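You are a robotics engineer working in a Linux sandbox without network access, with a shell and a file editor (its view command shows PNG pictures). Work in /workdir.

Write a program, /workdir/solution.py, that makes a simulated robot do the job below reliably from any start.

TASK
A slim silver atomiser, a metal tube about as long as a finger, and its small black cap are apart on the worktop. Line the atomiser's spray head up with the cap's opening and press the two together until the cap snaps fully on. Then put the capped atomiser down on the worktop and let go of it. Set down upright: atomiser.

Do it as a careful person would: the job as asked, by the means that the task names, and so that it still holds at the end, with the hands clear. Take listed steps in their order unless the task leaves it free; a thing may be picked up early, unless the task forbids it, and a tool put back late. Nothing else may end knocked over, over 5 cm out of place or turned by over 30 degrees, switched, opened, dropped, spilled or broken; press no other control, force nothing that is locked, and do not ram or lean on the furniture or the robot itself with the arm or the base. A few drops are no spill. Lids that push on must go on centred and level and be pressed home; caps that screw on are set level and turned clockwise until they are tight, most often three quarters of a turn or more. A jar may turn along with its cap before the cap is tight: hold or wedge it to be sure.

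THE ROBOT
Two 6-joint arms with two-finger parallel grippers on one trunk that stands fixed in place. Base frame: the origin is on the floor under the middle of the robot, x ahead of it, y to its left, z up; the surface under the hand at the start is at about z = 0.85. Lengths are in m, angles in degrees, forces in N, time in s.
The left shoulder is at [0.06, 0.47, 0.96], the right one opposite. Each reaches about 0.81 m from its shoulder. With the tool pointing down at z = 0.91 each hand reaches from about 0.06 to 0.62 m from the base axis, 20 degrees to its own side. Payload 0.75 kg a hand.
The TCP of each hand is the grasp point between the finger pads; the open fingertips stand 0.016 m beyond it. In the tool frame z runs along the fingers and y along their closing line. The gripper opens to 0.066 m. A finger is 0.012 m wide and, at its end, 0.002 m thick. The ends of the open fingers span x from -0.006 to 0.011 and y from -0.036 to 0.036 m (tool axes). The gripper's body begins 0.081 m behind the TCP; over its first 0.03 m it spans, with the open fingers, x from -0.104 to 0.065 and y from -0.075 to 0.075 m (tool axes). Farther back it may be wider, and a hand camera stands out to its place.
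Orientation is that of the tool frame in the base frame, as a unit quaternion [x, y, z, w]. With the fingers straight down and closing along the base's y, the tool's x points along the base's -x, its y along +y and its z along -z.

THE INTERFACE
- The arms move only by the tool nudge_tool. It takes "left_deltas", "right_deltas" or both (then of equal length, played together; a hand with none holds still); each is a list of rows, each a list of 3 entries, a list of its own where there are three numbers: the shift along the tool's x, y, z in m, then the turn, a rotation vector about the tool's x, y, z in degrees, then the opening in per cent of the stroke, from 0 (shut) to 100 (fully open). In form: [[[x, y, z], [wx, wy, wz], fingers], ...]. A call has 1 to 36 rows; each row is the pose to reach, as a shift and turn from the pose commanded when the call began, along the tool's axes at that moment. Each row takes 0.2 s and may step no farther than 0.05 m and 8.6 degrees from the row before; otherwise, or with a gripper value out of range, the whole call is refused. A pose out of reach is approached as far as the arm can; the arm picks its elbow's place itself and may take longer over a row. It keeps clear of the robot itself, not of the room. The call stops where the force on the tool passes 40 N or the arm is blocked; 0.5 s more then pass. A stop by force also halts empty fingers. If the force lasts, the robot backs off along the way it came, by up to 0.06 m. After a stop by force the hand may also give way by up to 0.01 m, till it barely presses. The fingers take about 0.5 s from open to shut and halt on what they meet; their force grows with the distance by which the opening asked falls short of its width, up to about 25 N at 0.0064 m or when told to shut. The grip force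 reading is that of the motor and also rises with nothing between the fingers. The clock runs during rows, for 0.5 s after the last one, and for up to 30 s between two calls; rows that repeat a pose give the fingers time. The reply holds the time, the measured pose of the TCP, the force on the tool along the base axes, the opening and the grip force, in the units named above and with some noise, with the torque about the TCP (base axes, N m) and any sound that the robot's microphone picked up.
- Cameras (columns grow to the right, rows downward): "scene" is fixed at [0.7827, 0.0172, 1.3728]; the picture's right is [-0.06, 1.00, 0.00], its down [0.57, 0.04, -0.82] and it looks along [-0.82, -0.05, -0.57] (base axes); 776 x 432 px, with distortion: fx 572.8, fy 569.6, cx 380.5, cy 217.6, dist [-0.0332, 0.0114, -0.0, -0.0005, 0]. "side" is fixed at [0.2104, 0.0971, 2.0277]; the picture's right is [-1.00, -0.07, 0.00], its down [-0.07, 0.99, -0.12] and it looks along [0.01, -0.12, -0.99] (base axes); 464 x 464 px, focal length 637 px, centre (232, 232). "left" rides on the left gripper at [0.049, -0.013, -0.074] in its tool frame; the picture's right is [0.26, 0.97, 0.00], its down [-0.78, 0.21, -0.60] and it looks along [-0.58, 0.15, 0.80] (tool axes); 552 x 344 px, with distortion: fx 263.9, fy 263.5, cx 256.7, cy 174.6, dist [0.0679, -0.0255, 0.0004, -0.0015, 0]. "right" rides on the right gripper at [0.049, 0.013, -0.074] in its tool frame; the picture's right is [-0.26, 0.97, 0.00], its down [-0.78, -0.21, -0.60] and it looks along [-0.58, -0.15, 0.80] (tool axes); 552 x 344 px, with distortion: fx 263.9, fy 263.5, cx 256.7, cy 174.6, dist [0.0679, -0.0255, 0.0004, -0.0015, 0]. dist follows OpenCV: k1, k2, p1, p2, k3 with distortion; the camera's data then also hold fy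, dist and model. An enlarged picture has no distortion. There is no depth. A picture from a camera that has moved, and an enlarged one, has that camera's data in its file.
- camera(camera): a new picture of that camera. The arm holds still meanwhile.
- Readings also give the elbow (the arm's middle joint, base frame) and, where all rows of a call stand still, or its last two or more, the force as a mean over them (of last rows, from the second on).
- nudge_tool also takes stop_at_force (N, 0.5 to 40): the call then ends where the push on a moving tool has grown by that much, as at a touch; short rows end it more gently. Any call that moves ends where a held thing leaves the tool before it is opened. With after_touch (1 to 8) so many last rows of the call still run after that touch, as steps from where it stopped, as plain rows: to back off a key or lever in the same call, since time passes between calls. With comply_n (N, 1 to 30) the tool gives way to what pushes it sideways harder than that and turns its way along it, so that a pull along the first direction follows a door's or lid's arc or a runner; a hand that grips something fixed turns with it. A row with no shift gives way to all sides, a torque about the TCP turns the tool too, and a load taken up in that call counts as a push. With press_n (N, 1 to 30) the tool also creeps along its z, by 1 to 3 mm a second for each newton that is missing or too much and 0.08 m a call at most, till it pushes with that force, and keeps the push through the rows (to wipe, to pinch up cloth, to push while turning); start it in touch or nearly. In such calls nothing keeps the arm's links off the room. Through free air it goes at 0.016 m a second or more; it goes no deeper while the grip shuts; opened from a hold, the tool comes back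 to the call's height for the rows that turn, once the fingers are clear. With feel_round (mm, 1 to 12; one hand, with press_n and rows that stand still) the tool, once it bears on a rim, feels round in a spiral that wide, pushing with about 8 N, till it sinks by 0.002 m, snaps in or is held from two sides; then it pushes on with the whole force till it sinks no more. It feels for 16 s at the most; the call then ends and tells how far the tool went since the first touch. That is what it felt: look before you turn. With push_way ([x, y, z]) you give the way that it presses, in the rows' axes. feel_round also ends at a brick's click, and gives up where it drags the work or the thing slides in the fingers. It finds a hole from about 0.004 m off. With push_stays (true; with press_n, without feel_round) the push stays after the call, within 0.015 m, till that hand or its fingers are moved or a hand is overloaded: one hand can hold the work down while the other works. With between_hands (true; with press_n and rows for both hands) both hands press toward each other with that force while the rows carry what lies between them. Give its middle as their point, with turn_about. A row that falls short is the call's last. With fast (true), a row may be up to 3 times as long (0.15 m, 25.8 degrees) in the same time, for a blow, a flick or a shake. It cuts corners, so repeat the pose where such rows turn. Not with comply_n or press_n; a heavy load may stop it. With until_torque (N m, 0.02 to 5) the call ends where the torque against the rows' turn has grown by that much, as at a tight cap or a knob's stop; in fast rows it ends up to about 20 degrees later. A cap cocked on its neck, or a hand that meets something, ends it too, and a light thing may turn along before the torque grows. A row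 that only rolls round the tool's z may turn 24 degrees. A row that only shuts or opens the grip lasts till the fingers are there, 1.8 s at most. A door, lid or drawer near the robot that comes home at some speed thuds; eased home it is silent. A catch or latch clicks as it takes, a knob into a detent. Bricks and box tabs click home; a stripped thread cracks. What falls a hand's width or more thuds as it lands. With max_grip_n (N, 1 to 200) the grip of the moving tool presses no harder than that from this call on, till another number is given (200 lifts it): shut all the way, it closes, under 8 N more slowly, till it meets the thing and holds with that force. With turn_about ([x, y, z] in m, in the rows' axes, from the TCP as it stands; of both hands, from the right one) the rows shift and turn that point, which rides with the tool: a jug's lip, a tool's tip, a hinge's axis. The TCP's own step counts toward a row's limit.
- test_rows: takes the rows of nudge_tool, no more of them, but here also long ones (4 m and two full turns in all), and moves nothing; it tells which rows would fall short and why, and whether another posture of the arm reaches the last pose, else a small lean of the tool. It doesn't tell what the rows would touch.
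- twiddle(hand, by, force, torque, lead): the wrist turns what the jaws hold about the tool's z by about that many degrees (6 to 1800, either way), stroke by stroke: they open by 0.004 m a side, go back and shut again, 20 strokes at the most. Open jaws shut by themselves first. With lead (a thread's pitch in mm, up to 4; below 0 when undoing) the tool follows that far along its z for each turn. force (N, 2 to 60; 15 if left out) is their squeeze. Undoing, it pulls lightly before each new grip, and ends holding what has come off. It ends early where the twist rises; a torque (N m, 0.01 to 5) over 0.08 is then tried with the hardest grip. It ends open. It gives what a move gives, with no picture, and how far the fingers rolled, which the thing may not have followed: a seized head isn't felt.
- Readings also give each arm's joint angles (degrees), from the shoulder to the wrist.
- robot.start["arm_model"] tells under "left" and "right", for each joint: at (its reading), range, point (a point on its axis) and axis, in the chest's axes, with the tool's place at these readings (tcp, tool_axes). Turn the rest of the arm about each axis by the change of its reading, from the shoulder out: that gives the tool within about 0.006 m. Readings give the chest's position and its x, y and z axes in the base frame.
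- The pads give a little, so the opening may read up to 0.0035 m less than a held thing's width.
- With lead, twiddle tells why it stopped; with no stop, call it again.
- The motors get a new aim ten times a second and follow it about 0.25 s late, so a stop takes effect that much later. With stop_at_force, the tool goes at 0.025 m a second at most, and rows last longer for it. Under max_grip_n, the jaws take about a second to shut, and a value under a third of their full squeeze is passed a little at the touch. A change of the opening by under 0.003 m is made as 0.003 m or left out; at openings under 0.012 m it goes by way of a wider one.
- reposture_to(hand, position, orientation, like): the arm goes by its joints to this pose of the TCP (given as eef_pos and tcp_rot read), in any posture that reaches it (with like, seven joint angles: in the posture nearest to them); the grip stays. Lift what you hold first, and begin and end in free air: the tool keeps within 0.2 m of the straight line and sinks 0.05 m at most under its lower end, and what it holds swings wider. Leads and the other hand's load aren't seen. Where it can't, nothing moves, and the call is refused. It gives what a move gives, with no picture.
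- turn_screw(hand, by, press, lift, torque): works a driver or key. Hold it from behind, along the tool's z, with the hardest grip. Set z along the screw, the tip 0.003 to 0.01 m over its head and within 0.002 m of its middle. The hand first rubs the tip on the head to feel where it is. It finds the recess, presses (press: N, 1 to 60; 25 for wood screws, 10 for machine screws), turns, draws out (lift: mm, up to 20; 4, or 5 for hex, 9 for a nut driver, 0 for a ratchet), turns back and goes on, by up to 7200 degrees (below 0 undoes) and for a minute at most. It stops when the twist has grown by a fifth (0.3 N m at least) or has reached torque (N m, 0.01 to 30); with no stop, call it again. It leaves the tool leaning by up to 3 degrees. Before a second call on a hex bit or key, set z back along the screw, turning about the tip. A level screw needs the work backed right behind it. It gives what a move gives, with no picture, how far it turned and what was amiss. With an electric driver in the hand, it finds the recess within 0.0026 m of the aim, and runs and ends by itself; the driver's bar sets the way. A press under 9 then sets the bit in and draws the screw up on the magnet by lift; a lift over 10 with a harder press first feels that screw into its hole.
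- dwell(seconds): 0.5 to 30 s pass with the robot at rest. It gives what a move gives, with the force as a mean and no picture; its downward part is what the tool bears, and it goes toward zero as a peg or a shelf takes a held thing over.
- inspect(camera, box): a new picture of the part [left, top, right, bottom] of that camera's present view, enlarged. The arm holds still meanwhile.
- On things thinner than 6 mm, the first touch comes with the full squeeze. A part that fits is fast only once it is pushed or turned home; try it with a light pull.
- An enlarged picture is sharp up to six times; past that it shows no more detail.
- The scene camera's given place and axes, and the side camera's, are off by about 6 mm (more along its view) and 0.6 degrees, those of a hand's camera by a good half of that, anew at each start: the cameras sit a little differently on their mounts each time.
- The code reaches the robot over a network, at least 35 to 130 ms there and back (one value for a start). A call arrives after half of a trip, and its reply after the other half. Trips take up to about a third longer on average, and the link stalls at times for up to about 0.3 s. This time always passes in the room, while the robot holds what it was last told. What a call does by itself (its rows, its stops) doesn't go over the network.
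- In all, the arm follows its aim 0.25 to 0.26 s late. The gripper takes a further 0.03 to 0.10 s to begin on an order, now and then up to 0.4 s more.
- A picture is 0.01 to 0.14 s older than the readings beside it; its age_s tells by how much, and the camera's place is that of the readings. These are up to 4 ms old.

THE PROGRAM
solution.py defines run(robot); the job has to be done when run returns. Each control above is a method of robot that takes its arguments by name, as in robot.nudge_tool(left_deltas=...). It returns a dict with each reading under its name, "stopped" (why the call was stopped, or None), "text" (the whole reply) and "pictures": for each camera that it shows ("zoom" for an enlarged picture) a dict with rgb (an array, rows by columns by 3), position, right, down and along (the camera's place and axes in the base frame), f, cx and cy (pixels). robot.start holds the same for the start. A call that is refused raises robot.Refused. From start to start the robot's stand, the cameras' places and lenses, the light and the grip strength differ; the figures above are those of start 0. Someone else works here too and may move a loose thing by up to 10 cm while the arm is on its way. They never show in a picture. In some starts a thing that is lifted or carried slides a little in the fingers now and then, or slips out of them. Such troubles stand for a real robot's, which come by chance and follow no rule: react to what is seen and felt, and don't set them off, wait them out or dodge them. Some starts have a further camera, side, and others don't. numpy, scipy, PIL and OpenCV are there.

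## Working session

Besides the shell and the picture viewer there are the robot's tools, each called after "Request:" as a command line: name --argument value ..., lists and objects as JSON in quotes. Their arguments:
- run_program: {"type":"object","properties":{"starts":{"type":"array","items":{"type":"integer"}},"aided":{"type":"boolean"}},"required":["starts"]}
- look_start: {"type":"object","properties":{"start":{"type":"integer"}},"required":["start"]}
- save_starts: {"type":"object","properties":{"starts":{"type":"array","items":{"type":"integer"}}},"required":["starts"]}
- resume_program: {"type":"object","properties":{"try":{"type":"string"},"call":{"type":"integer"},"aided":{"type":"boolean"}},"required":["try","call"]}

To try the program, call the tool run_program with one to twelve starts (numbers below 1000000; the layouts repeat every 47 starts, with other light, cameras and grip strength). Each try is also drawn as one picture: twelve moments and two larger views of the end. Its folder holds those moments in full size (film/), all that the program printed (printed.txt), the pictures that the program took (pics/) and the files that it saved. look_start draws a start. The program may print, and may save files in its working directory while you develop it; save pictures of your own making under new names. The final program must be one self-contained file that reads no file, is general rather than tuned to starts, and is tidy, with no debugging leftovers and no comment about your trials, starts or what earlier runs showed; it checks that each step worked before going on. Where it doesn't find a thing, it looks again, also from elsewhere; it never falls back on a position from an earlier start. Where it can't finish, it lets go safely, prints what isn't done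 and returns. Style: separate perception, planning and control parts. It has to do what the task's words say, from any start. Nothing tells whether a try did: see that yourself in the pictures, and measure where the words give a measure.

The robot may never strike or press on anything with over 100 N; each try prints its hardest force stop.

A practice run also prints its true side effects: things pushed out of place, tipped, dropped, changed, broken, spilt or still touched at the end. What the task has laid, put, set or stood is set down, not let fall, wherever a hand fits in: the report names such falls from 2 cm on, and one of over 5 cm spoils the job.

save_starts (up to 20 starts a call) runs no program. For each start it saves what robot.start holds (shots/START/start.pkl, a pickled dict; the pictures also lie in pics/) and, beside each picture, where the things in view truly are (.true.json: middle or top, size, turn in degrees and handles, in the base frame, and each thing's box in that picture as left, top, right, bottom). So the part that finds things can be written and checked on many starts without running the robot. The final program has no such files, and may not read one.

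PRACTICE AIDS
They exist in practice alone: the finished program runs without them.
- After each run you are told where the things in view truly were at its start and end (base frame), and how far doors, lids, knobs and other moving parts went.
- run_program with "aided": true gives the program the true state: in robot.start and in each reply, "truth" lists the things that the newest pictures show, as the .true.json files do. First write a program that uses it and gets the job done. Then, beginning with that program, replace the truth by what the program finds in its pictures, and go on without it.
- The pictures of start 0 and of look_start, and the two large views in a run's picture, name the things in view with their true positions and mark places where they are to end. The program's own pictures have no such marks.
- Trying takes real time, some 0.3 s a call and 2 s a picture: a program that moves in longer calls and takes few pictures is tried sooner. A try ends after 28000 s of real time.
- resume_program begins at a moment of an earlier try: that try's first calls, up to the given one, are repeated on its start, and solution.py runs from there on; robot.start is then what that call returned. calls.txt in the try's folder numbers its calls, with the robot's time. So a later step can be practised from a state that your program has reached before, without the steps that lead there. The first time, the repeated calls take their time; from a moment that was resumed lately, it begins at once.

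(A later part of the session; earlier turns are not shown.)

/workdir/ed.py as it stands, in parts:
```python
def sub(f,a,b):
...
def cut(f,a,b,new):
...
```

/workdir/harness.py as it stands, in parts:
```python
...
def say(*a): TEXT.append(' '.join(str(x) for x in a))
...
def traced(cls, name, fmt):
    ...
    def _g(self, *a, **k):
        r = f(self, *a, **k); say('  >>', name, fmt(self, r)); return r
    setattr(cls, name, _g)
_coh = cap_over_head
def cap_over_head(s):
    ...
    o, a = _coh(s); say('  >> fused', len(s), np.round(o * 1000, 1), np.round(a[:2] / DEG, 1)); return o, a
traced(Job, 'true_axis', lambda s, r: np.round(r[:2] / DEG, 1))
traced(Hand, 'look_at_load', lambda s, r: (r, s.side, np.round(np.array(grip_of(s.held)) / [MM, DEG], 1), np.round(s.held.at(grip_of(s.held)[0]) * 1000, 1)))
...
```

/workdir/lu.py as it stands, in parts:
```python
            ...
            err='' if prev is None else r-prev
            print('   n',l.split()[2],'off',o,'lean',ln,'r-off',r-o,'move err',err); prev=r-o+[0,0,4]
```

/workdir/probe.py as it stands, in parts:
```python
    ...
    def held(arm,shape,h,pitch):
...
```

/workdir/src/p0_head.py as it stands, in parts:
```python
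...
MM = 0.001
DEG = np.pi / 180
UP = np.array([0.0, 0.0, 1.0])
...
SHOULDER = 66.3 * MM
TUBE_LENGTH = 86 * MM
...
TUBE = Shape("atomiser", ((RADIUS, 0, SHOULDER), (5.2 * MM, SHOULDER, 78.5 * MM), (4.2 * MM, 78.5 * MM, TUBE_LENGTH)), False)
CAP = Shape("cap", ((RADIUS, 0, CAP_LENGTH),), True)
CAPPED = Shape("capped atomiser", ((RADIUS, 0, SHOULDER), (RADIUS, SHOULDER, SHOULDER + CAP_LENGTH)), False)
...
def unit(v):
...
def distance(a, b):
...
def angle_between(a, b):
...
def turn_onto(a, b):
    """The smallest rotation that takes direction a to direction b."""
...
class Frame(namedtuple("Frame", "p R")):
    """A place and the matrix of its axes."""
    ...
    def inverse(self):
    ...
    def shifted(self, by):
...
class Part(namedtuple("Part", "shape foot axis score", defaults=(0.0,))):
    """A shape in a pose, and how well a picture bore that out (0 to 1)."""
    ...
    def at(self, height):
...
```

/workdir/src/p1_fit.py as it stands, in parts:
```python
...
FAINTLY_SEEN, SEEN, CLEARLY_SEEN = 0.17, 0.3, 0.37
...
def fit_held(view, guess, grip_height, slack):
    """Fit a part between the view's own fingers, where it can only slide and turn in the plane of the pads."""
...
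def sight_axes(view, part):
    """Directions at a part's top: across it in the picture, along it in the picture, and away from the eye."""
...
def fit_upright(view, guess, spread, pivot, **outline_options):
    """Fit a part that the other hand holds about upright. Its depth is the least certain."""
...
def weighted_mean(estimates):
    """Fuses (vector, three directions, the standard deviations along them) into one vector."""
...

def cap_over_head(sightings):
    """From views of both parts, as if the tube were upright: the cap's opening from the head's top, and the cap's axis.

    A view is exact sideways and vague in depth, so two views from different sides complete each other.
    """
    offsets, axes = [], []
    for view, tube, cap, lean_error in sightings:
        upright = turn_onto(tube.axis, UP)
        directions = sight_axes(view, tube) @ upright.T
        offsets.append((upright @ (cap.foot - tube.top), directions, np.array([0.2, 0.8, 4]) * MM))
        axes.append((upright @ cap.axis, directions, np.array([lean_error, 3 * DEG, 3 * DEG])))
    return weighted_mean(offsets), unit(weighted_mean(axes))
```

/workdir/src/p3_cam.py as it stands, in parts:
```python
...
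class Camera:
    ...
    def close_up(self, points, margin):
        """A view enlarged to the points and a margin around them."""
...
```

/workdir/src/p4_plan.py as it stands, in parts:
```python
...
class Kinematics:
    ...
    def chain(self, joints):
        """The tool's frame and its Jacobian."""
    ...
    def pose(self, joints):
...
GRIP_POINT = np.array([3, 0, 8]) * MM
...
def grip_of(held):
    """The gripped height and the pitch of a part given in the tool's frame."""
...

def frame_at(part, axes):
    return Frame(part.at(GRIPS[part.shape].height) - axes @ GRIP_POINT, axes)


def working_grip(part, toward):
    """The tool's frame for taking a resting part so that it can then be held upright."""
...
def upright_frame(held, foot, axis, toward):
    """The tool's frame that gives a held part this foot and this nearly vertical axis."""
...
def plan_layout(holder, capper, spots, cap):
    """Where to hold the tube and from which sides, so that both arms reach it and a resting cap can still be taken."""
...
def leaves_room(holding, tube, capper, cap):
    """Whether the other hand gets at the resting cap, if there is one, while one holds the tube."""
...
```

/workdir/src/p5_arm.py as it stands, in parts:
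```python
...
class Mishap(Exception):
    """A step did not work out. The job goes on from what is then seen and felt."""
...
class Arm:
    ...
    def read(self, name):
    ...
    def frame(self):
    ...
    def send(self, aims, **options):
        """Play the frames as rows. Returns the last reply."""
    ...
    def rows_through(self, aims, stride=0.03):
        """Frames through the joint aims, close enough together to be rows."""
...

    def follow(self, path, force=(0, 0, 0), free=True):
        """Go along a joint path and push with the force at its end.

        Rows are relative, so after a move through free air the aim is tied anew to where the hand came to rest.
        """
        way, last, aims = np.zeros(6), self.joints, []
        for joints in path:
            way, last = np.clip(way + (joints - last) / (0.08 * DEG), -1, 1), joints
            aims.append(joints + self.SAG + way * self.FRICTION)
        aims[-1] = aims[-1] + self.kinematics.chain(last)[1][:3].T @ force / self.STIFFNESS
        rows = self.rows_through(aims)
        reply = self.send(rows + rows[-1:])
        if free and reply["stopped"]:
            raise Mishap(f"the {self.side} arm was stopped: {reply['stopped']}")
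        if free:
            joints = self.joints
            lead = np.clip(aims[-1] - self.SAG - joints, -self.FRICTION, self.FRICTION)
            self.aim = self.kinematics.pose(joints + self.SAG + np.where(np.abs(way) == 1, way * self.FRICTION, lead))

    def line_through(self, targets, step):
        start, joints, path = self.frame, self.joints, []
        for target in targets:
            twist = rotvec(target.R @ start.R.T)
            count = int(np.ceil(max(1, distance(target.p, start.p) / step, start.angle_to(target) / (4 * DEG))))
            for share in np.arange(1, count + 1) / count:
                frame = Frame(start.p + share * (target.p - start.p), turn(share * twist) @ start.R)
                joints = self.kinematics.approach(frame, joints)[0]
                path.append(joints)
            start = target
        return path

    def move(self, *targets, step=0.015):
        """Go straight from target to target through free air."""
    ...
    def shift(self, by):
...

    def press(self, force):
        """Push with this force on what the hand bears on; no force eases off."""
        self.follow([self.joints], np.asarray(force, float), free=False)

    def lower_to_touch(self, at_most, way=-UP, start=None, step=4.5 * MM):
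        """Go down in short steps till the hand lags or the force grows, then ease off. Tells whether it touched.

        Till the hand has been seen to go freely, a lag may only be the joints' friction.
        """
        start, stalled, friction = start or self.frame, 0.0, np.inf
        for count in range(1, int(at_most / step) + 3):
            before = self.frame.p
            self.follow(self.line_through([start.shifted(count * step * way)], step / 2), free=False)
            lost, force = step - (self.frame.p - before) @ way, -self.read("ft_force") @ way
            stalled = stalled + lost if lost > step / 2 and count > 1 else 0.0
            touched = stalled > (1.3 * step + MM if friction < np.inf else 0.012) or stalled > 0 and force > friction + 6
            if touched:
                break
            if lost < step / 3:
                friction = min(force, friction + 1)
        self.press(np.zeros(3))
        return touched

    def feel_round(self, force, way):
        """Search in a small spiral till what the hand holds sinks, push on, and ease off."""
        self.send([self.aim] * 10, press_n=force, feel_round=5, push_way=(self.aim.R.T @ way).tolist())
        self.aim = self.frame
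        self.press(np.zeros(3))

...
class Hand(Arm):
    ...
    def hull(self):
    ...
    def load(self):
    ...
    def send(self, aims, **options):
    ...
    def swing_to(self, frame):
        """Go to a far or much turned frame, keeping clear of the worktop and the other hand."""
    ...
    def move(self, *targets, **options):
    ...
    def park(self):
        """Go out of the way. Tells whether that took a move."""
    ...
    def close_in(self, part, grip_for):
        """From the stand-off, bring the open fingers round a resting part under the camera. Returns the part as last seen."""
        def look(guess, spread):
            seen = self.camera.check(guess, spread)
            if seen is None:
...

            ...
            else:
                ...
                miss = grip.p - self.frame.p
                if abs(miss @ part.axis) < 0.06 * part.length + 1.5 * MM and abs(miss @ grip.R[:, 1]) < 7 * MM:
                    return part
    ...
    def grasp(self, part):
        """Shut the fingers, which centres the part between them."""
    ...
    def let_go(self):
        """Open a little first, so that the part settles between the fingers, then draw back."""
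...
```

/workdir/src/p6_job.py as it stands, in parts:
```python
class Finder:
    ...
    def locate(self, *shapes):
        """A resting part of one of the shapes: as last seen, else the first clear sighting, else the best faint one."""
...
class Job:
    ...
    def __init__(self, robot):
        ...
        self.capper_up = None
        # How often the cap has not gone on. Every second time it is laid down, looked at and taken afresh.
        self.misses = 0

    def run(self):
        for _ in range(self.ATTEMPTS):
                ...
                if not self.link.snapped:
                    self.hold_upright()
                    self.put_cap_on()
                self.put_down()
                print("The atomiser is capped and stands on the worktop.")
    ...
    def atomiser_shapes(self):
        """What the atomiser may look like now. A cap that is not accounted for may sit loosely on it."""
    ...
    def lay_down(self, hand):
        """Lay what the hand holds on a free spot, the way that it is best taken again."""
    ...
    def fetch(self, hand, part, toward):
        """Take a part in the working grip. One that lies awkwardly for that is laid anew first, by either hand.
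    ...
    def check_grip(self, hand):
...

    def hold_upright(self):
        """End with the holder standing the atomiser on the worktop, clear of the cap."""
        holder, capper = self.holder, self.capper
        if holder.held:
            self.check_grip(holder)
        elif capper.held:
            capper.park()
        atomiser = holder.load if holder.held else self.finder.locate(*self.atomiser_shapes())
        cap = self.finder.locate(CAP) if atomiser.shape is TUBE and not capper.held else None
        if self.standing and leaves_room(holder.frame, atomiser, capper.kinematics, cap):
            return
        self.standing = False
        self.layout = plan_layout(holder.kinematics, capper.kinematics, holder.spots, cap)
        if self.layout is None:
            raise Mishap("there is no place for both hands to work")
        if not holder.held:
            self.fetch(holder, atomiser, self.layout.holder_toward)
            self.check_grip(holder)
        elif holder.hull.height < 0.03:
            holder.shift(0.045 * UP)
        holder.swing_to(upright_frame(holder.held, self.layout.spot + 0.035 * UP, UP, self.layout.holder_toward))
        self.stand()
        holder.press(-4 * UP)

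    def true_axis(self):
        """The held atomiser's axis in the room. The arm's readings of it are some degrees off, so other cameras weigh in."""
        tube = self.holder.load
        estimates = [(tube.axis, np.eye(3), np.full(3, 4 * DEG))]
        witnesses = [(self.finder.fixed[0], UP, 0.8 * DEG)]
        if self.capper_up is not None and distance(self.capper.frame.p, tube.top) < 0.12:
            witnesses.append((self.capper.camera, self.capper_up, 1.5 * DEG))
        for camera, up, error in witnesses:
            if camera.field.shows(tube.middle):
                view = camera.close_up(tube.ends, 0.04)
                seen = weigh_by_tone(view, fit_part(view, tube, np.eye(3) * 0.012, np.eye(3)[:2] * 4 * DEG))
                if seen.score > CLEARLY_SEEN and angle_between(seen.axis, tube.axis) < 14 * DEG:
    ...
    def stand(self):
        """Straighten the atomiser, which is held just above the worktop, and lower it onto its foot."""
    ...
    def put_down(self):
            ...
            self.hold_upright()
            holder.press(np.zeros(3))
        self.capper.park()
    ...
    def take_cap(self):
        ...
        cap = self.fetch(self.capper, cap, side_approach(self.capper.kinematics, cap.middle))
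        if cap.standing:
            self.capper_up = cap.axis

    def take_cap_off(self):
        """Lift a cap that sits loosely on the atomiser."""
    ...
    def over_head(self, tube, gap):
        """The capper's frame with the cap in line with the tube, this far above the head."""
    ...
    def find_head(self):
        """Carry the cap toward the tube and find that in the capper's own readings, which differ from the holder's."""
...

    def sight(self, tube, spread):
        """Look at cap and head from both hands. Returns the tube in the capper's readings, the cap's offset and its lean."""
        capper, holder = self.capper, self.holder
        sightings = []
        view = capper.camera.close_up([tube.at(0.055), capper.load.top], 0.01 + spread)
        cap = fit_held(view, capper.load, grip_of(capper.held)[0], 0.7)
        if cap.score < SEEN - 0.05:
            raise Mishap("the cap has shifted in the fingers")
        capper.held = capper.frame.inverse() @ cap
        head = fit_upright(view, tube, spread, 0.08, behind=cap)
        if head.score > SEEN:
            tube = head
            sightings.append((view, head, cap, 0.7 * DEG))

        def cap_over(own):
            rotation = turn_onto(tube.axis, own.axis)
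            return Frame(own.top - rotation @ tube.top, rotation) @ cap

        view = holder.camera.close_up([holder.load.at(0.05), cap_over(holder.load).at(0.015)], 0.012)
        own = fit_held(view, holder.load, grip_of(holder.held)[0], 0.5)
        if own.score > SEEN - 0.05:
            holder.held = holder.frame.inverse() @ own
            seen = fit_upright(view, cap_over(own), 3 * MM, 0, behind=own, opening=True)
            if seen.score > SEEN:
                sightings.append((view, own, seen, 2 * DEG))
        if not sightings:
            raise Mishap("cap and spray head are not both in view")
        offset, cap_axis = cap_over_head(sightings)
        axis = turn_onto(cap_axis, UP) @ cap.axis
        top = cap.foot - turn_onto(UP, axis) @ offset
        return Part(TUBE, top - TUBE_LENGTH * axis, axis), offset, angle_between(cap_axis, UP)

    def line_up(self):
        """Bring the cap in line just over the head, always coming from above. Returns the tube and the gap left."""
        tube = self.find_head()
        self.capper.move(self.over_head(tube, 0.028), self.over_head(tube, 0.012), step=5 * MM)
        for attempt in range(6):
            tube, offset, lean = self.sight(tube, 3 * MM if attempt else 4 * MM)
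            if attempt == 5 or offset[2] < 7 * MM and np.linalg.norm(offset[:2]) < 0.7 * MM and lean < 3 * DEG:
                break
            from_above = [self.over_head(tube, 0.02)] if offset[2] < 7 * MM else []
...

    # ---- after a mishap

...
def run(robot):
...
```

View /workdir/m.png

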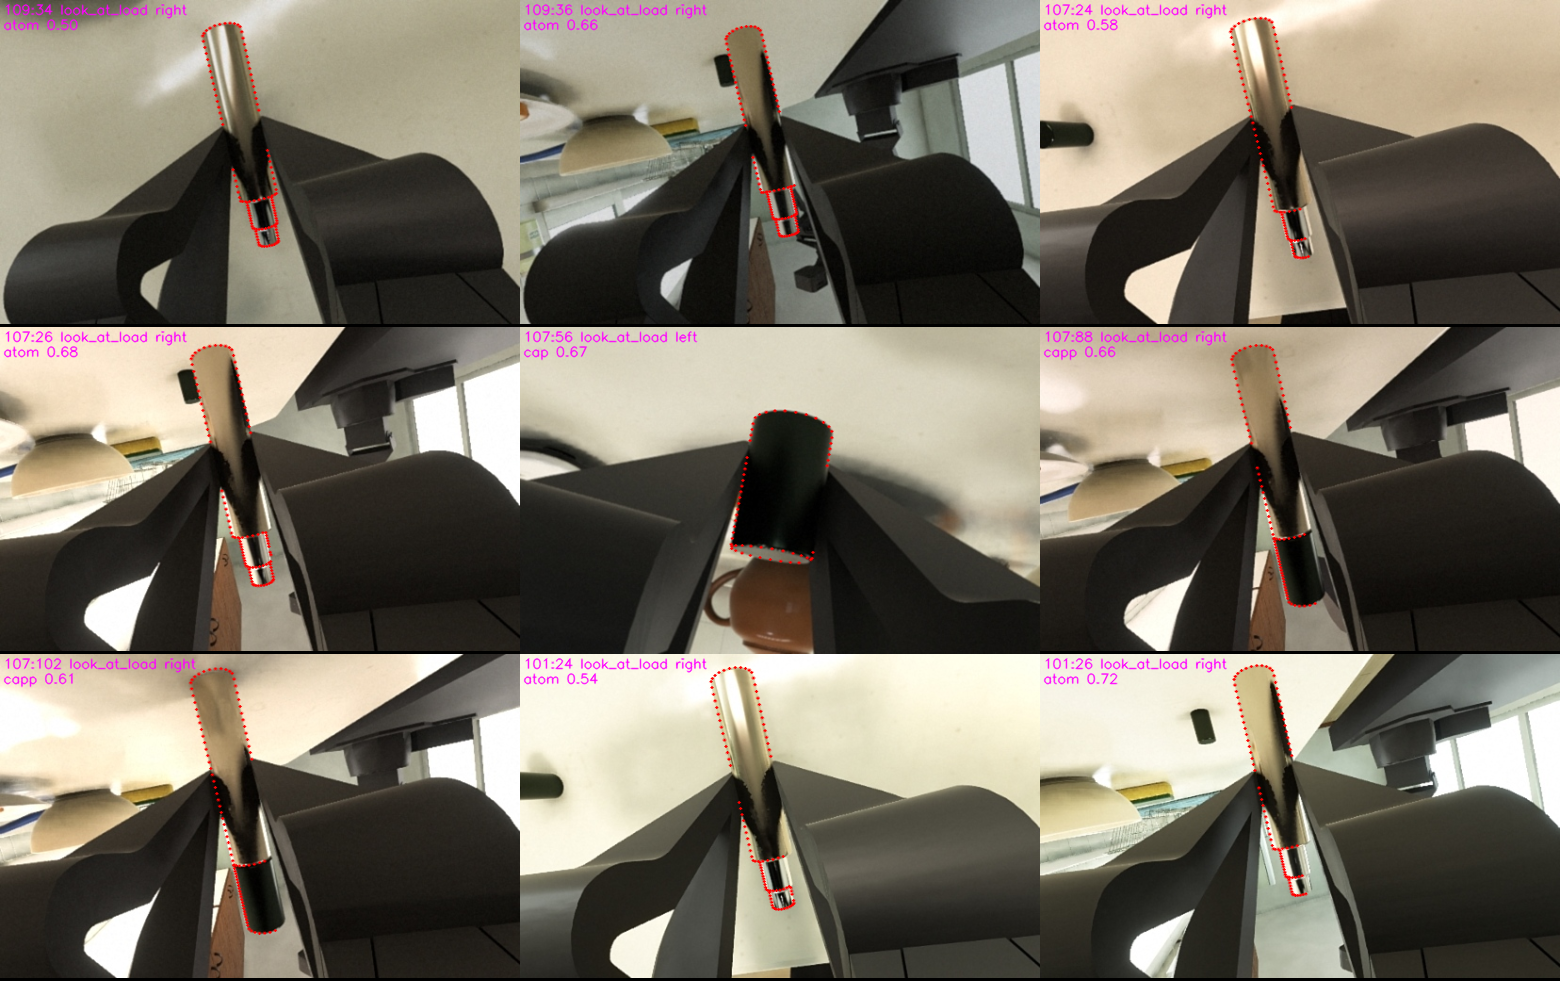

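```bash
cd /workdir; cp -r src old/src_024; cat > e17.py <<'E'
from ed import *
cut('p1_fit.py','def cap_over_head(',None,'''# Tube and cap in one arm's readings, with the errors of the cap's offset and lean along three directions.
Sighting = namedtuple("Sighting", "tube cap directions offset_errors lean_errors")


def sighting_in(view, tube, cap, lean_error):
    """A view is exact sideways and vague in depth, so two views from different sides complete each other."""
    return Sighting(tube, cap, sight_axes(view, tube), np.array([0.2, 0.8, 4]) * MM, np.array([lean_error, 3 * DEG, 3 * DEG]))


def tube_under(cap, sightings):
    """Where the tube is, given where the cap is and how the sightings show the two to each other."""
    offsets, axes = [], []
    for seen in sightings:
        upright = turn_onto(seen.tube.axis, UP)
        directions = seen.directions @ upright.T
        offsets.append((upright @ (seen.cap.foot - seen.tube.top), directions, seen.offset_errors))
        axes.append((upright @ seen.cap.axis, directions, seen.lean_errors))
    axis = turn_onto(unit(weighted_mean(axes)), UP) @ cap.axis
    top = cap.foot - turn_onto(UP, axis) @ weighted_mean(offsets)
    return Part(TUBE, top - TUBE_LENGTH * axis, axis)
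''')
sub('p4_plan.py','def frame_at(','''def at_fingertips(held):
    """Whether a part has slid so far out that only the corners of the pads hold it."""
    miss = held.at(grip_of(held)[0]) - GRIP_POINT
    return miss[2] > 0 and np.linalg.norm(miss) > 7 * MM


def frame_at(''')
cut('p5_arm.py','    def follow(','    def line_through(','''    def follow(self, path, force=(0, 0, 0), free=True):
        """Go along a joint path and push with the force at its end.

        Rows are relative, so after a move through free air the aim is tied anew to where the hand came to rest:
        fully after a long move, by half after a short one, whose scatter would else pass on to the next.
        """
        start, way, last, aims = self.frame, np.zeros(6), self.joints, []
        for joints in path:
            way, last = np.clip(way + (joints - last) / (0.08 * DEG), -1, 1), joints
            aims.append(joints + self.SAG + way * self.FRICTION)
        aims[-1] = aims[-1] + self.kinematics.chain(last)[1][:3].T @ force / self.STIFFNESS
        rows = self.rows_through(aims)
        reply = self.send(rows + rows[-1:])
        if free and reply["stopped"]:
            raise Mishap(f"the {self.side} arm was stopped: {reply['stopped']}")
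        if free:
            joints, share = self.joints, 1.0 if distance(start.p, self.frame.p) > 0.025 else 0.5
            lead = np.clip(aims[-1] - self.SAG - joints, -self.FRICTION, self.FRICTION)
            tied = joints + self.SAG + np.where(np.abs(way) == 1, way * self.FRICTION, lead)
            self.aim = self.kinematics.pose(aims[-1] + share * (tied - aims[-1]))

''')
sub('p5_arm.py','way=-UP, start=None, step=4.5 * MM','step=4.5 * MM')
sub('p5_arm.py','start, stalled, friction = start or self.frame, 0.0, np.inf','start, stalled, friction = self.frame, 0.0, np.inf')
sub('p5_arm.py','start.shifted(count * step * way)','start.shifted(-count * step * UP)')
sub('p5_arm.py','step - (self.frame.p - before) @ way, -self.read("ft_force") @ way','step - (before - self.frame.p)[2], self.read("ft_force")[2]')
sub('p5_arm.py','''def feel_round(self, force, way):
        """Search in a small spiral till what the hand holds sinks, push on, and ease off."""
        self.send([self.aim] * 10, press_n=force, feel_round=5, push_way=(self.aim.R.T @ way).tolist())''','''def feel_round(self, force):
        """Search in a small spiral till what the hand holds sinks, push on down, and ease off."""
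        self.send([self.aim] * 10, press_n=force, feel_round=4, push_way=(self.aim.R.T @ -UP).tolist())''')
sub('p5_arm.py','''    def press(self, force):
        """Push with this force on what the hand bears on; no force eases off."""
        self.follow([self.joints], np.asarray(force, float), free=False)''','''    def press(self, force):
        """Push down with this force on what the hand bears on; no force eases off."""
        self.follow([self.joints], force, free=False)''')
sub('p5_arm.py','def follow(self, path, force=(0, 0, 0), free=True):\n        """Go along a joint path and push with','def follow(self, path, force=0.0, free=True):\n        """Go along a joint path and push down with')
sub('p5_arm.py','aims[-1] + self.kinematics.chain(last)[1][:3].T @ force / self.STIFFNESS','aims[-1] - force * self.kinematics.chain(last)[1][2] / self.STIFFNESS')
sub('p5_arm.py','self.press(np.zeros(3))','self.press(0)');sub('p5_arm.py','self.press(np.zeros(3))','self.press(0)')
sub('p5_arm.py','''                if abs(miss @ part.axis) < 0.06 * part.length + 1.5 * MM and abs(miss @ grip.R[:, 1]) < 7 * MM:''','''                if abs(miss @ part.axis) < 0.06 * part.length + 1.5 * MM and max(abs(miss @ grip.R[:, 1]), -miss[2]) < 7.5 * MM:''')
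f='p6_job.py'
sub(f,'holder.press(np.zeros(3))','holder.press(0)')
cut(f,'    def hold_upright(','    def true_axis(','''    def hold_upright(self):
        """End with the holder standing the atomiser on the worktop, clear of the cap."""
        holder, capper = self.holder, self.capper
        if holder.held:
            self.check_grip(holder)
        elif capper.held:
            capper.park()
        atomiser = holder.load if holder.held else self.finder.locate(*self.atomiser_shapes())
        cap = self.finder.locate(CAP) if atomiser.shape is TUBE and not capper.held else None
        if self.standing and leaves_room(holder.frame, atomiser, capper.kinematics, cap):
            return
        self.standing = False
        self.layout = plan_layout(holder.kinematics, capper.kinematics, holder.spots, cap)
        if self.layout is None:
            raise Mishap("there is no place for both hands to work")
        if not holder.held:
            self.fetch(holder, atomiser, self.layout.holder_toward)
            self.check_grip(holder)
        elif holder.hull.height < 0.03:
            holder.shift(0.045 * UP)
        holder.swing_to(upright_frame(holder.held, self.layout.spot + 0.035 * UP, UP, self.layout.holder_toward))
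        self.stand()

    def brace(self):
        """Hold the standing atomiser down on the worktop. If it has slid to the fingertips, take it deeper first."""
        holder = self.holder
        if holder.held.shape is TUBE and at_fingertips(holder.held):
            tube, self.standing = holder.load, False
            holder.press(0)
            holder.let_go()
            holder.grasp(holder.close_in(tube, lambda seen: working_grip(seen, self.layout.holder_toward)))
            self.standing = True
        holder.press(4)

''')
sub(f,'''            self.hold_upright()
            holder.press(0)
''','''            self.hold_upright()
''')
sub(f,'''                    self.hold_upright()
                    self.put_cap_on()''','''                    self.hold_upright()
                    self.brace()
                    self.put_cap_on()''')
cut(f,'    def sight(','    # ---- after a mishap','''    def sight(self, tube, spread):
        """Look at cap and head from both hands. Returns the tube in the capper's readings, where it was known to this spread."""
        capper, holder = self.capper, self.holder
        sightings = [Sighting(tube, capper.load, np.eye(3), np.full(3, spread), np.full(3, spread / 0.05))]
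        spread = max(spread, 3 * MM)
        view = capper.camera.close_up([tube.at(0.055), capper.load.top], 0.01 + spread)
        cap = fit_held(view, capper.load, grip_of(capper.held)[0], 0.7)
        if cap.score < SEEN - 0.05:
            raise Mishap("the cap has shifted in the fingers")
        capper.held = capper.frame.inverse() @ cap
        head = fit_upright(view, tube, spread, 0.08, behind=cap)
        if head.score > SEEN:
            sightings.append(sighting_in(view, head, cap, 0.7 * DEG))
        tube = tube_under(cap, sightings)

        def cap_over(own):
            rotation = turn_onto(tube.axis, own.axis)
            return Frame(own.top - rotation @ tube.top, rotation) @ cap

        view = holder.camera.close_up([holder.load.at(0.05), cap_over(holder.load).at(0.015)], 0.012)
        own = fit_held(view, holder.load, grip_of(holder.held)[0], 0.5)
        if own.score > SEEN - 0.05:
            holder.held = holder.frame.inverse() @ own
            seen = fit_upright(view, cap_over(own), spread, 0, behind=own, opening=True)
            if seen.score > SEEN:
                sightings.append(sighting_in(view, own, seen, 2 * DEG))
        if len(sightings) < 2:
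            raise Mishap("cap and spray head are not both in view")
        return tube_under(cap, sightings)

    def line_up(self):
        """Bring the cap in line just over the head. Always coming from above, the joints rest the same way each time."""
        capper, tube = self.capper, self.find_head()
        for attempt in range(8):
            gap = max(12 - 6 * attempt, 4) * MM
            capper.move(self.over_head(tube, gap + 0.025), self.over_head(tube, gap), step=4 * MM)
            tube = self.sight(tube, 1.5 * MM if attempt else 5 * MM)
            cap = capper.load
            gap = (cap.foot - tube.top) @ tube.axis
            in_line = distance(cap.foot, tube.at(TUBE_LENGTH + gap)) < (0.7 + 0.15 * attempt) * MM
            if attempt and in_line and gap < 8 * MM and angle_between(cap.axis, tube.axis) < (2.5 + 0.3 * attempt) * DEG:
                return tube
        raise Mishap("the cap does not come in line with the spray head")

    def slip_on(self):
        """Lower the cap over the head to the tube's shoulder, feeling round for the opening if it bears on the head."""
        capper, shoulder = self.capper, self.line_up().at(SHOULDER)

        def height():
            return 0.0 if self.link.snapped else (capper.load.foot - shoulder)[2]

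        capper.lower_to_touch(height() + 4 * MM, 3 * MM)
        if height() > 6 * MM:
            capper.feel_round(12)
        if abs(height()) > 6 * MM:
            raise Mishap("the cap does not go over the spray head")

    def put_cap_on(self):
        """Press the cap home, and let go of it under a light push, since a slight pull would pop it off again."""
        capper = self.capper
        if self.holder.held.shape is CAPPED:
            self.take_cap_off()
        elif not capper.held:
            self.take_cap()
        self.tries += 1
        if self.tries % 3 == 0:
            self.lay_down(capper)
            self.finder.laid.discard(CAP)
            raise Mishap("the cap needs a fresh look and grip")
        self.slip_on()
        for force in (8, 12, 17, 24):
            if not self.link.snapped:
                capper.press(force)
        capper.press(5)
        if self.link.snapped:
            self.holder.held = self.holder.held._replace(shape=CAPPED)
            capper.let_go()
        if not self.link.snapped:
            raise Mishap("the cap has not snapped on")

''')
cut(f,'        # How often the cap has not gone on','    def run(','''        # How often the cap has been brought to the head in its present grip.
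        self.tries = 0

''')
sub(f,'''        self.tries += 1
        if self.tries % 3 == 0:
            self.lay_down(capper)
            self.finder.laid.discard(CAP)
            raise Mishap("the cap needs a fresh look and grip")
        self.slip_on()''','''        elif self.tries >= 2:
            self.lay_down(capper)
            self.finder.laid.discard(CAP)
            raise Mishap("the cap needs a fresh look and grip")
        self.tries += 1
        self.slip_on()''')
sub(f,'''        if cap.standing:
            self.capper_up = cap.axis
''','''        self.tries = 0
        if cap.standing:
            self.capper_up = cap.axis
''')
E
python e17.py; python - <<'E'
s=open('/workdir/harness.py').read()
i=s.index('_coh = cap_over_head');j=s.index("traced(Job, 'true_axis'")
s=s[:i]+'''_tu = tube_under
def rel(tube, cap):
    u = turn_onto(tube.axis, UP); return np.round(u @ (cap.foot - tube.top) * 1000, 1), np.round((u @ cap.axis)[:2] / DEG, 1)
def tube_under(cap, s):
    t = _tu(cap, s); LAST[:] = s; return t
LAST = []
def _sight(job, t):
    for one in LAST: say('    view', *rel(one.tube, one.cap))
    say('  >> fused', len(LAST) - 1, *rel(t, job.capper.load)); return ''
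traced(Job, 'sight', _sight)
'''+s[j:]
s=s.replace("r = f(self, *a, **k); say('  >>', name, fmt(self, r)); return r","r = f(self, *a, **k); text = fmt(self, r)\n        if len(text): say('  >>', name, text)\n        return r")
open('/workdir/harness.py','w').write(s)
E
sed -i 's/prev=r-o+\[0,0,4\]/prev=r-o+[0,0,6 if prev is None else 4]/' lu.py
sed -i 's#^d=.*#[[ $1 == *_* ]] \&\& d=/workdir/runs/$1 || d=$(ls -d /workdir/runs/*_start$1 | tail -1)#' tr.sh
./mk.sh; grep -n "np.zeros(3))" src/p[56]*
```

```text
1732 solution.py
```

Request:
run_program --starts '[101,105,109,103,106,108]'

```text
start 101: the program ran to its end; ended at 203 s after 133 calls; force stops 0; side effects: none; picture: runs/027_start101/film.png
truly, at the start (base frame, m): atomiser middle [0.417, 0.0, 0.858], turned -90.0 degrees; worktop top [0.68, -0.12, 0.85], turned -90.0 degrees; atomiser cap middle [0.45, 0.13, 0.862], turned -90.0 degrees; cereal bowl middle [0.66, 0.27, 0.884], turned -90.0 degrees; sponge middle [0.63, 0.43, 0.866]; kitchen scale tare button middle [0.604, -0.205, 0.869], slid to -0.0 (shut 0.0, open 0.002); slice of bread middle [0.679, 0.069, 0.863]; side plate middle [0.68, 0.07, 0.86], turned -90.0 degrees; top left drawer middle [0.542, 0.328, 0.689], slid to 0.0 (shut 0.0, open 0.4)
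truly, at the end (base frame, m): atomiser middle [0.418, 0.004, 0.893], turned -69.0 degrees; worktop top [0.68, -0.12, 0.85], turned -90.0 degrees; atomiser cap middle [0.418, 0.004, 0.929], turned -103.0 degrees; kitchen scale tare button middle [0.604, -0.205, 0.869], slid to -0.0 (shut 0.0, open 0.002); tumbler middle [0.615, -0.34, 0.896], turned -90.0 degrees; cereal bowl middle [0.66, 0.27, 0.884], turned -90.0 degrees; sponge middle [0.63, 0.43, 0.866]; mug middle [0.625, -0.51, 0.897], turned -110.0 degrees; top left drawer middle [0.542, 0.328, 0.689], slid to 0.0 (shut 0.0, open 0.4)
truly, parts that move: kitchen scale tare button slides from 0 (shut) to 2 (open) mm: -0 at the start, -0 to -0 on the way, -0 at the end; top left drawer slides from 0 (shut) to 400 (open) mm: 0 at the start, 0 to 0 on the way, 0 at the end; top right drawer slides from 0 (shut) to 400 (open) mm: 0 at the start, 0 to 0 on the way, 0 at the end
Starting over: the atomiser is no longer in front of the right hand. [11]
The atomiser is capped and stands on the worktop. [133]
calls 133 pics 46 cpu 30 t 203.4

start 105: the program ran to its end; ended at 414 s after 278 calls; force stops 0; side effects: none; picture: runs/027_start105/film.png
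truly, at the start (base frame, m): atomiser middle [0.417, -0.05, 0.858], turned -90.0 degrees; worktop top [0.68, -0.17, 0.85], turned -90.0 degrees; atomiser cap middle [0.45, 0.08, 0.862], turned -90.0 degrees; kitchen scale tare button middle [0.604, -0.255, 0.869], slid to -0.0 (shut 0.0, open 0.002); slice of bread middle [0.679, 0.02, 0.863]; top right drawer middle [0.542, -0.168, 0.689], slid to 0.0 (shut 0.0, open 0.4); side plate middle [0.68, 0.02, 0.86], turned -90.0 degrees; kitchen scale middle [0.69, -0.2, 0.859], turned -90.0 degrees; tumbler middle [0.615, -0.39, 0.896], turned -90.0 degrees; cereal bowl middle [0.66, 0.22, 0.884], turned -90.0 degrees
truly, at the end (base frame, m): atomiser middle [0.446, -0.051, 0.893], turned 35.0 degrees; worktop top [0.68, -0.17, 0.85], turned -90.0 degrees; atomiser cap middle [0.446, -0.051, 0.929], turned -105.0 degrees; kitchen scale tare button middle [0.604, -0.255, 0.869], slid to -0.0 (shut 0.0, open 0.002); tumbler middle [0.615, -0.39, 0.896], turned -90.0 degrees; cereal bowl middle [0.66, 0.22, 0.884], turned -90.0 degrees
truly, parts that move: kitchen scale tare button slides from 0 (shut) to 2 (open) mm: -0 at the start, -0 to -0 on the way, -0 at the end; top right drawer slides from 0 (shut) to 400 (open) mm: 0 at the start, 0 to 0 on the way, 0 at the end; top left drawer slides from 0 (shut) to 400 (open) mm: 0 at the start, 0 to 0 on the way, 0 at the end; middle right drawer slides from 0 (shut) to 400 (open) mm: 0 at the start, 0 to 0 on the way, 0 at the end; toaster cancel button slides from 0 (shut) to 2 (open) mm: -0 at the start, -0 to -0 on the way, -0 at the end
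Starting over: the atomiser is no longer in front of the right hand. [21]
Starting over: the right hand does not find the worktop. [50]
Starting over: the atomiser had to be laid anew. [106]
Starting over: the atomiser had shifted in the fingers. [143]
Starting over: the atomiser had shifted in the fingers. [179]
The atomiser is capped and stands on the worktop. [278]
calls 278 pics 75 cpu 52 t 413.9

start 109: the program ran to its end; ended at 169 s after 110 calls; force stops 0; side effects: none; picture: runs/027_start109/film.png
truly, at the start (base frame, m): atomiser middle [0.317, -0.1, 0.858], turned -90.0 degrees; worktop top [0.58, -0.22, 0.85], turned -90.0 degrees; atomiser cap middle [0.35, 0.03, 0.862], turned -90.0 degrees; cereal bowl middle [0.56, 0.17, 0.884], turned -90.0 degrees; kitchen scale tare button middle [0.504, -0.305, 0.869], slid to -0.0 (shut 0.0, open 0.002); slice of bread middle [0.579, -0.03, 0.863]; side plate middle [0.58, -0.03, 0.86], turned -90.0 degrees; kitchen scale middle [0.59, -0.25, 0.859], turned -90.0 degrees; sponge middle [0.53, 0.33, 0.866]; top right drawer middle [0.442, -0.218, 0.689], slid to 0.0 (shut 0.0, open 0.4)
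truly, at the end (base frame, m): atomiser middle [0.33, -0.099, 0.893], turned 176.0 degrees; worktop top [0.58, -0.22, 0.85], turned -90.0 degrees; atomiser cap middle [0.33, -0.099, 0.929], turned -98.0 degrees; kitchen scale tare button middle [0.504, -0.305, 0.869], slid to -0.0 (shut 0.0, open 0.002); sponge middle [0.53, 0.33, 0.866]; tumbler middle [0.515, -0.44, 0.896], turned -90.0 degrees; cereal bowl middle [0.56, 0.17, 0.884], turned -90.0 degrees; kitchen scale middle [0.59, -0.25, 0.859], turned -90.0 degrees; top right drawer middle [0.442, -0.218, 0.689], slid to 0.0 (shut 0.0, open 0.4); top left drawer middle [0.442, 0.228, 0.689], slid to 0.0 (shut 0.0, open 0.4); slice of bread middle [0.579, -0.03, 0.863]; side plate middle [0.58, -0.03, 0.86], turned -90.0 degrees
truly, parts that move: kitchen scale tare button slides from 0 (shut) to 2 (open) mm: -0 at the start, -0 to -0 on the way, -0 at the end; top right drawer slides from 0 (shut) to 400 (open) mm: 0 at the start, 0 to 0 on the way, 0 at the end; top left drawer slides from 0 (shut) to 400 (open) mm: 0 at the start, 0 to 0 on the way, 0 at the end; middle right drawer slides from 0 (shut) to 400 (open) mm: 0 at the start, 0 to 0 on the way, 0 at the end
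The atomiser is capped and stands on the worktop. [110]
calls 110 pics 35 cpu 24 t 169.0

start 103: the program ran to its end; ended at 151 s after 100 calls; force stops 0; side effects: none; picture: runs/027_start103/film.png
truly, at the start (base frame, m): atomiser middle [0.367, -0.1, 0.858], turned -90.0 degrees; worktop top [0.63, -0.22, 0.85], turned -90.0 degrees; atomiser cap middle [0.4, 0.03, 0.862], turned -90.0 degrees; cereal bowl middle [0.61, 0.17, 0.884], turned -90.0 degrees; kitchen scale tare button middle [0.554, -0.305, 0.869], slid to -0.0 (shut 0.0, open 0.002); slice of bread middle [0.629, -0.031, 0.863]; side plate middle [0.63, -0.03, 0.86], turned -90.0 degrees; sponge middle [0.58, 0.33, 0.866]; top left drawer middle [0.492, 0.228, 0.689], slid to 0.0 (shut 0.0, open 0.4); kitchen scale middle [0.64, -0.25, 0.859], turned -90.0 degrees; tumbler middle [0.565, -0.44, 0.896], turned -90.0 degrees; top right drawer middle [0.492, -0.218, 0.689], slid to 0.0 (shut 0.0, open 0.4); dish brush middle [0.735, 0.19, 0.87], turned -87.0 degrees
truly, at the end (base frame, m): atomiser middle [0.373, -0.109, 0.893], turned -178.0 degrees; worktop top [0.63, -0.22, 0.85], turned -90.0 degrees; atomiser cap middle [0.373, -0.109, 0.929], turned -100.0 degrees; kitchen scale tare button middle [0.554, -0.305, 0.869], slid to -0.0 (shut 0.0, open 0.002); sponge middle [0.58, 0.33, 0.866]; tumbler middle [0.565, -0.44, 0.896], turned -90.0 degrees; cereal bowl middle [0.61, 0.17, 0.884], turned -90.0 degrees; kitchen scale middle [0.64, -0.25, 0.859], turned -90.0 degrees; top right drawer middle [0.492, -0.218, 0.689], slid to 0.0 (shut 0.0, open 0.4); top left drawer middle [0.492, 0.228, 0.689], slid to 0.0 (shut 0.0, open 0.4)
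truly, parts that move: kitchen scale tare button slides from 0 (shut) to 2 (open) mm: -0 at the start, -0 to -0 on the way, -0 at the end; top left drawer slides from 0 (shut) to 400 (open) mm: 0 at the start, 0 to 0 on the way, 0 at the end; top right drawer slides from 0 (shut) to 400 (open) mm: 0 at the start, 0 to 0 on the way, 0 at the end; middle right drawer slides from 0 (shut) to 400 (open) mm: 0 at the start, 0 to 0 on the way, 0 at the end
The atomiser is capped and stands on the worktop. [100]
calls 100 pics 30 cpu 19 t 150.9

start 106: the program ran to its end; ended at 196 s after 117 calls; force stops 0; side effects: none; picture: runs/027_start106/film.png
truly, at the start (base frame, m): atomiser middle [0.417, 0.0, 0.858], turned -90.0 degrees; worktop top [0.68, -0.12, 0.85], turned -90.0 degrees; atomiser cap middle [0.45, 0.13, 0.862], turned -90.0 degrees; kitchen scale tare button middle [0.604, -0.205, 0.869], slid to -0.0 (shut 0.0, open 0.002); top right drawer middle [0.542, -0.118, 0.689], slid to 0.0 (shut 0.0, open 0.4); kitchen scale middle [0.69, -0.15, 0.859], turned -90.0 degrees; tumbler middle [0.615, -0.34, 0.896], turned -90.0 degrees; slice of bread middle [0.679, 0.07, 0.863]; side plate middle [0.68, 0.07, 0.86], turned -90.0 degrees; cereal bowl middle [0.66, 0.27, 0.884], turned -90.0 degrees
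truly, at the end (base frame, m): atomiser middle [0.416, 0.01, 0.893], turned -55.0 degrees; worktop top [0.68, -0.12, 0.85], turned -90.0 degrees; atomiser cap middle [0.416, 0.01, 0.929], turned -101.0 degrees; kitchen scale tare button middle [0.604, -0.205, 0.869], slid to -0.0 (shut 0.0, open 0.002); tumbler middle [0.615, -0.34, 0.896], turned -90.0 degrees; cereal bowl middle [0.66, 0.27, 0.884], turned -90.0 degrees; sponge middle [0.63, 0.43, 0.866]; top left drawer middle [0.542, 0.328, 0.689], slid to 0.0 (shut 0.0, open 0.4)
truly, parts that move: kitchen scale tare button slides from 0 (shut) to 2 (open) mm: -0 at the start, -0 to -0 on the way, -0 at the end; top right drawer slides from 0 (shut) to 400 (open) mm: 0 at the start, 0 to 0 on the way, 0 at the end; top left drawer slides from 0 (shut) to 400 (open) mm: 0 at the start, 0 to 0 on the way, 0 at the end
Starting over: the atomiser is no longer in front of the right hand. [11]
The atomiser is capped and stands on the worktop. [117]
calls 117 pics 39 cpu 25 t 195.5

start 108: the program ran to its end; ended at 183 s after 125 calls; force stops 0; side effects: none; picture: runs/027_start108/film.png
truly, at the start (base frame, m): atomiser middle [0.367, -0.1, 0.858], turned -90.0 degrees; worktop top [0.63, -0.22, 0.85], turned -90.0 degrees; atomiser cap middle [0.4, 0.03, 0.862], turned -90.0 degrees; kitchen scale tare button middle [0.554, -0.305, 0.869], slid to -0.0 (shut 0.0, open 0.002); kitchen scale middle [0.64, -0.25, 0.859], turned -90.0 degrees; tumbler middle [0.565, -0.44, 0.896], turned -90.0 degrees; cereal bowl middle [0.61, 0.17, 0.884], turned -90.0 degrees; slice of bread middle [0.629, -0.031, 0.863]; side plate middle [0.63, -0.03, 0.86], turned -90.0 degrees;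 top right drawer middle [0.492, -0.218, 0.689], slid to 0.0 (shut 0.0, open 0.4); sponge middle [0.58, 0.33, 0.866]; toaster cancel button middle [0.675, -0.44, 0.888], slid to -0.0 (shut 0.0, open 0.002); top left drawer middle [0.492, 0.228, 0.689], slid to 0.0 (shut 0.0, open 0.4); toaster browning dial middle [0.671, -0.5, 0.888], turned to 100.0 degrees (shut 0.0, open 250.0); dish brush middle [0.735, 0.19, 0.87], turned -87.0 degrees; mug middle [0.575, -0.61, 0.897], turned -110.0 degrees
truly, at the end (base frame, m): atomiser middle [0.381, -0.095, 0.893], turned -124.0 degrees; worktop top [0.63, -0.22, 0.85], turned -90.0 degrees; atomiser cap middle [0.381, -0.095, 0.929], turned -100.0 degrees; kitchen scale tare button middle [0.554, -0.305, 0.869], slid to -0.0 (shut 0.0, open 0.002); sponge middle [0.58, 0.33, 0.866]; tumbler middle [0.565, -0.44, 0.896], turned -90.0 degrees; cereal bowl middle [0.61, 0.17, 0.884], turned -90.0 degrees; kitchen scale middle [0.64, -0.25, 0.859], turned -90.0 degrees; top right drawer middle [0.492, -0.218, 0.689], slid to 0.0 (shut 0.0, open 0.4); top left drawer middle [0.492, 0.228, 0.689], slid to 0.0 (shut 0.0, open 0.4)
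truly, parts that move: kitchen scale tare button slides from 0 (shut) to 2 (open) mm: -0 at the start, -0 to -0 on the way, -0 at the end; top right drawer slides from 0 (shut) to 400 (open) mm: 0 at the start, 0 to 0 on the way, 0 at the end; toaster cancel button slides from 0 (shut) to 2 (open) mm: -0 at the start, -0 to -0 on the way, -0 at the end; top left drawer slides from 0 (shut) to 400 (open) mm: 0 at the start, 0 to 0 on the way, 0 at the end; toaster browning dial turns from 0 (shut) to 250 (open) degrees: 100 at the start, 100 to 100 on the way, 100 at the end; middle right drawer slides from 0 (shut) to 400 (open) mm: 0 at the start, 0 to 0 on the way, 0 at the end
Starting over: the atomiser is no longer in front of the right hand. [11]
The atomiser is capped and stands on the worktop. [125]
calls 125 pics 48 cpu 35 t 183.2
```

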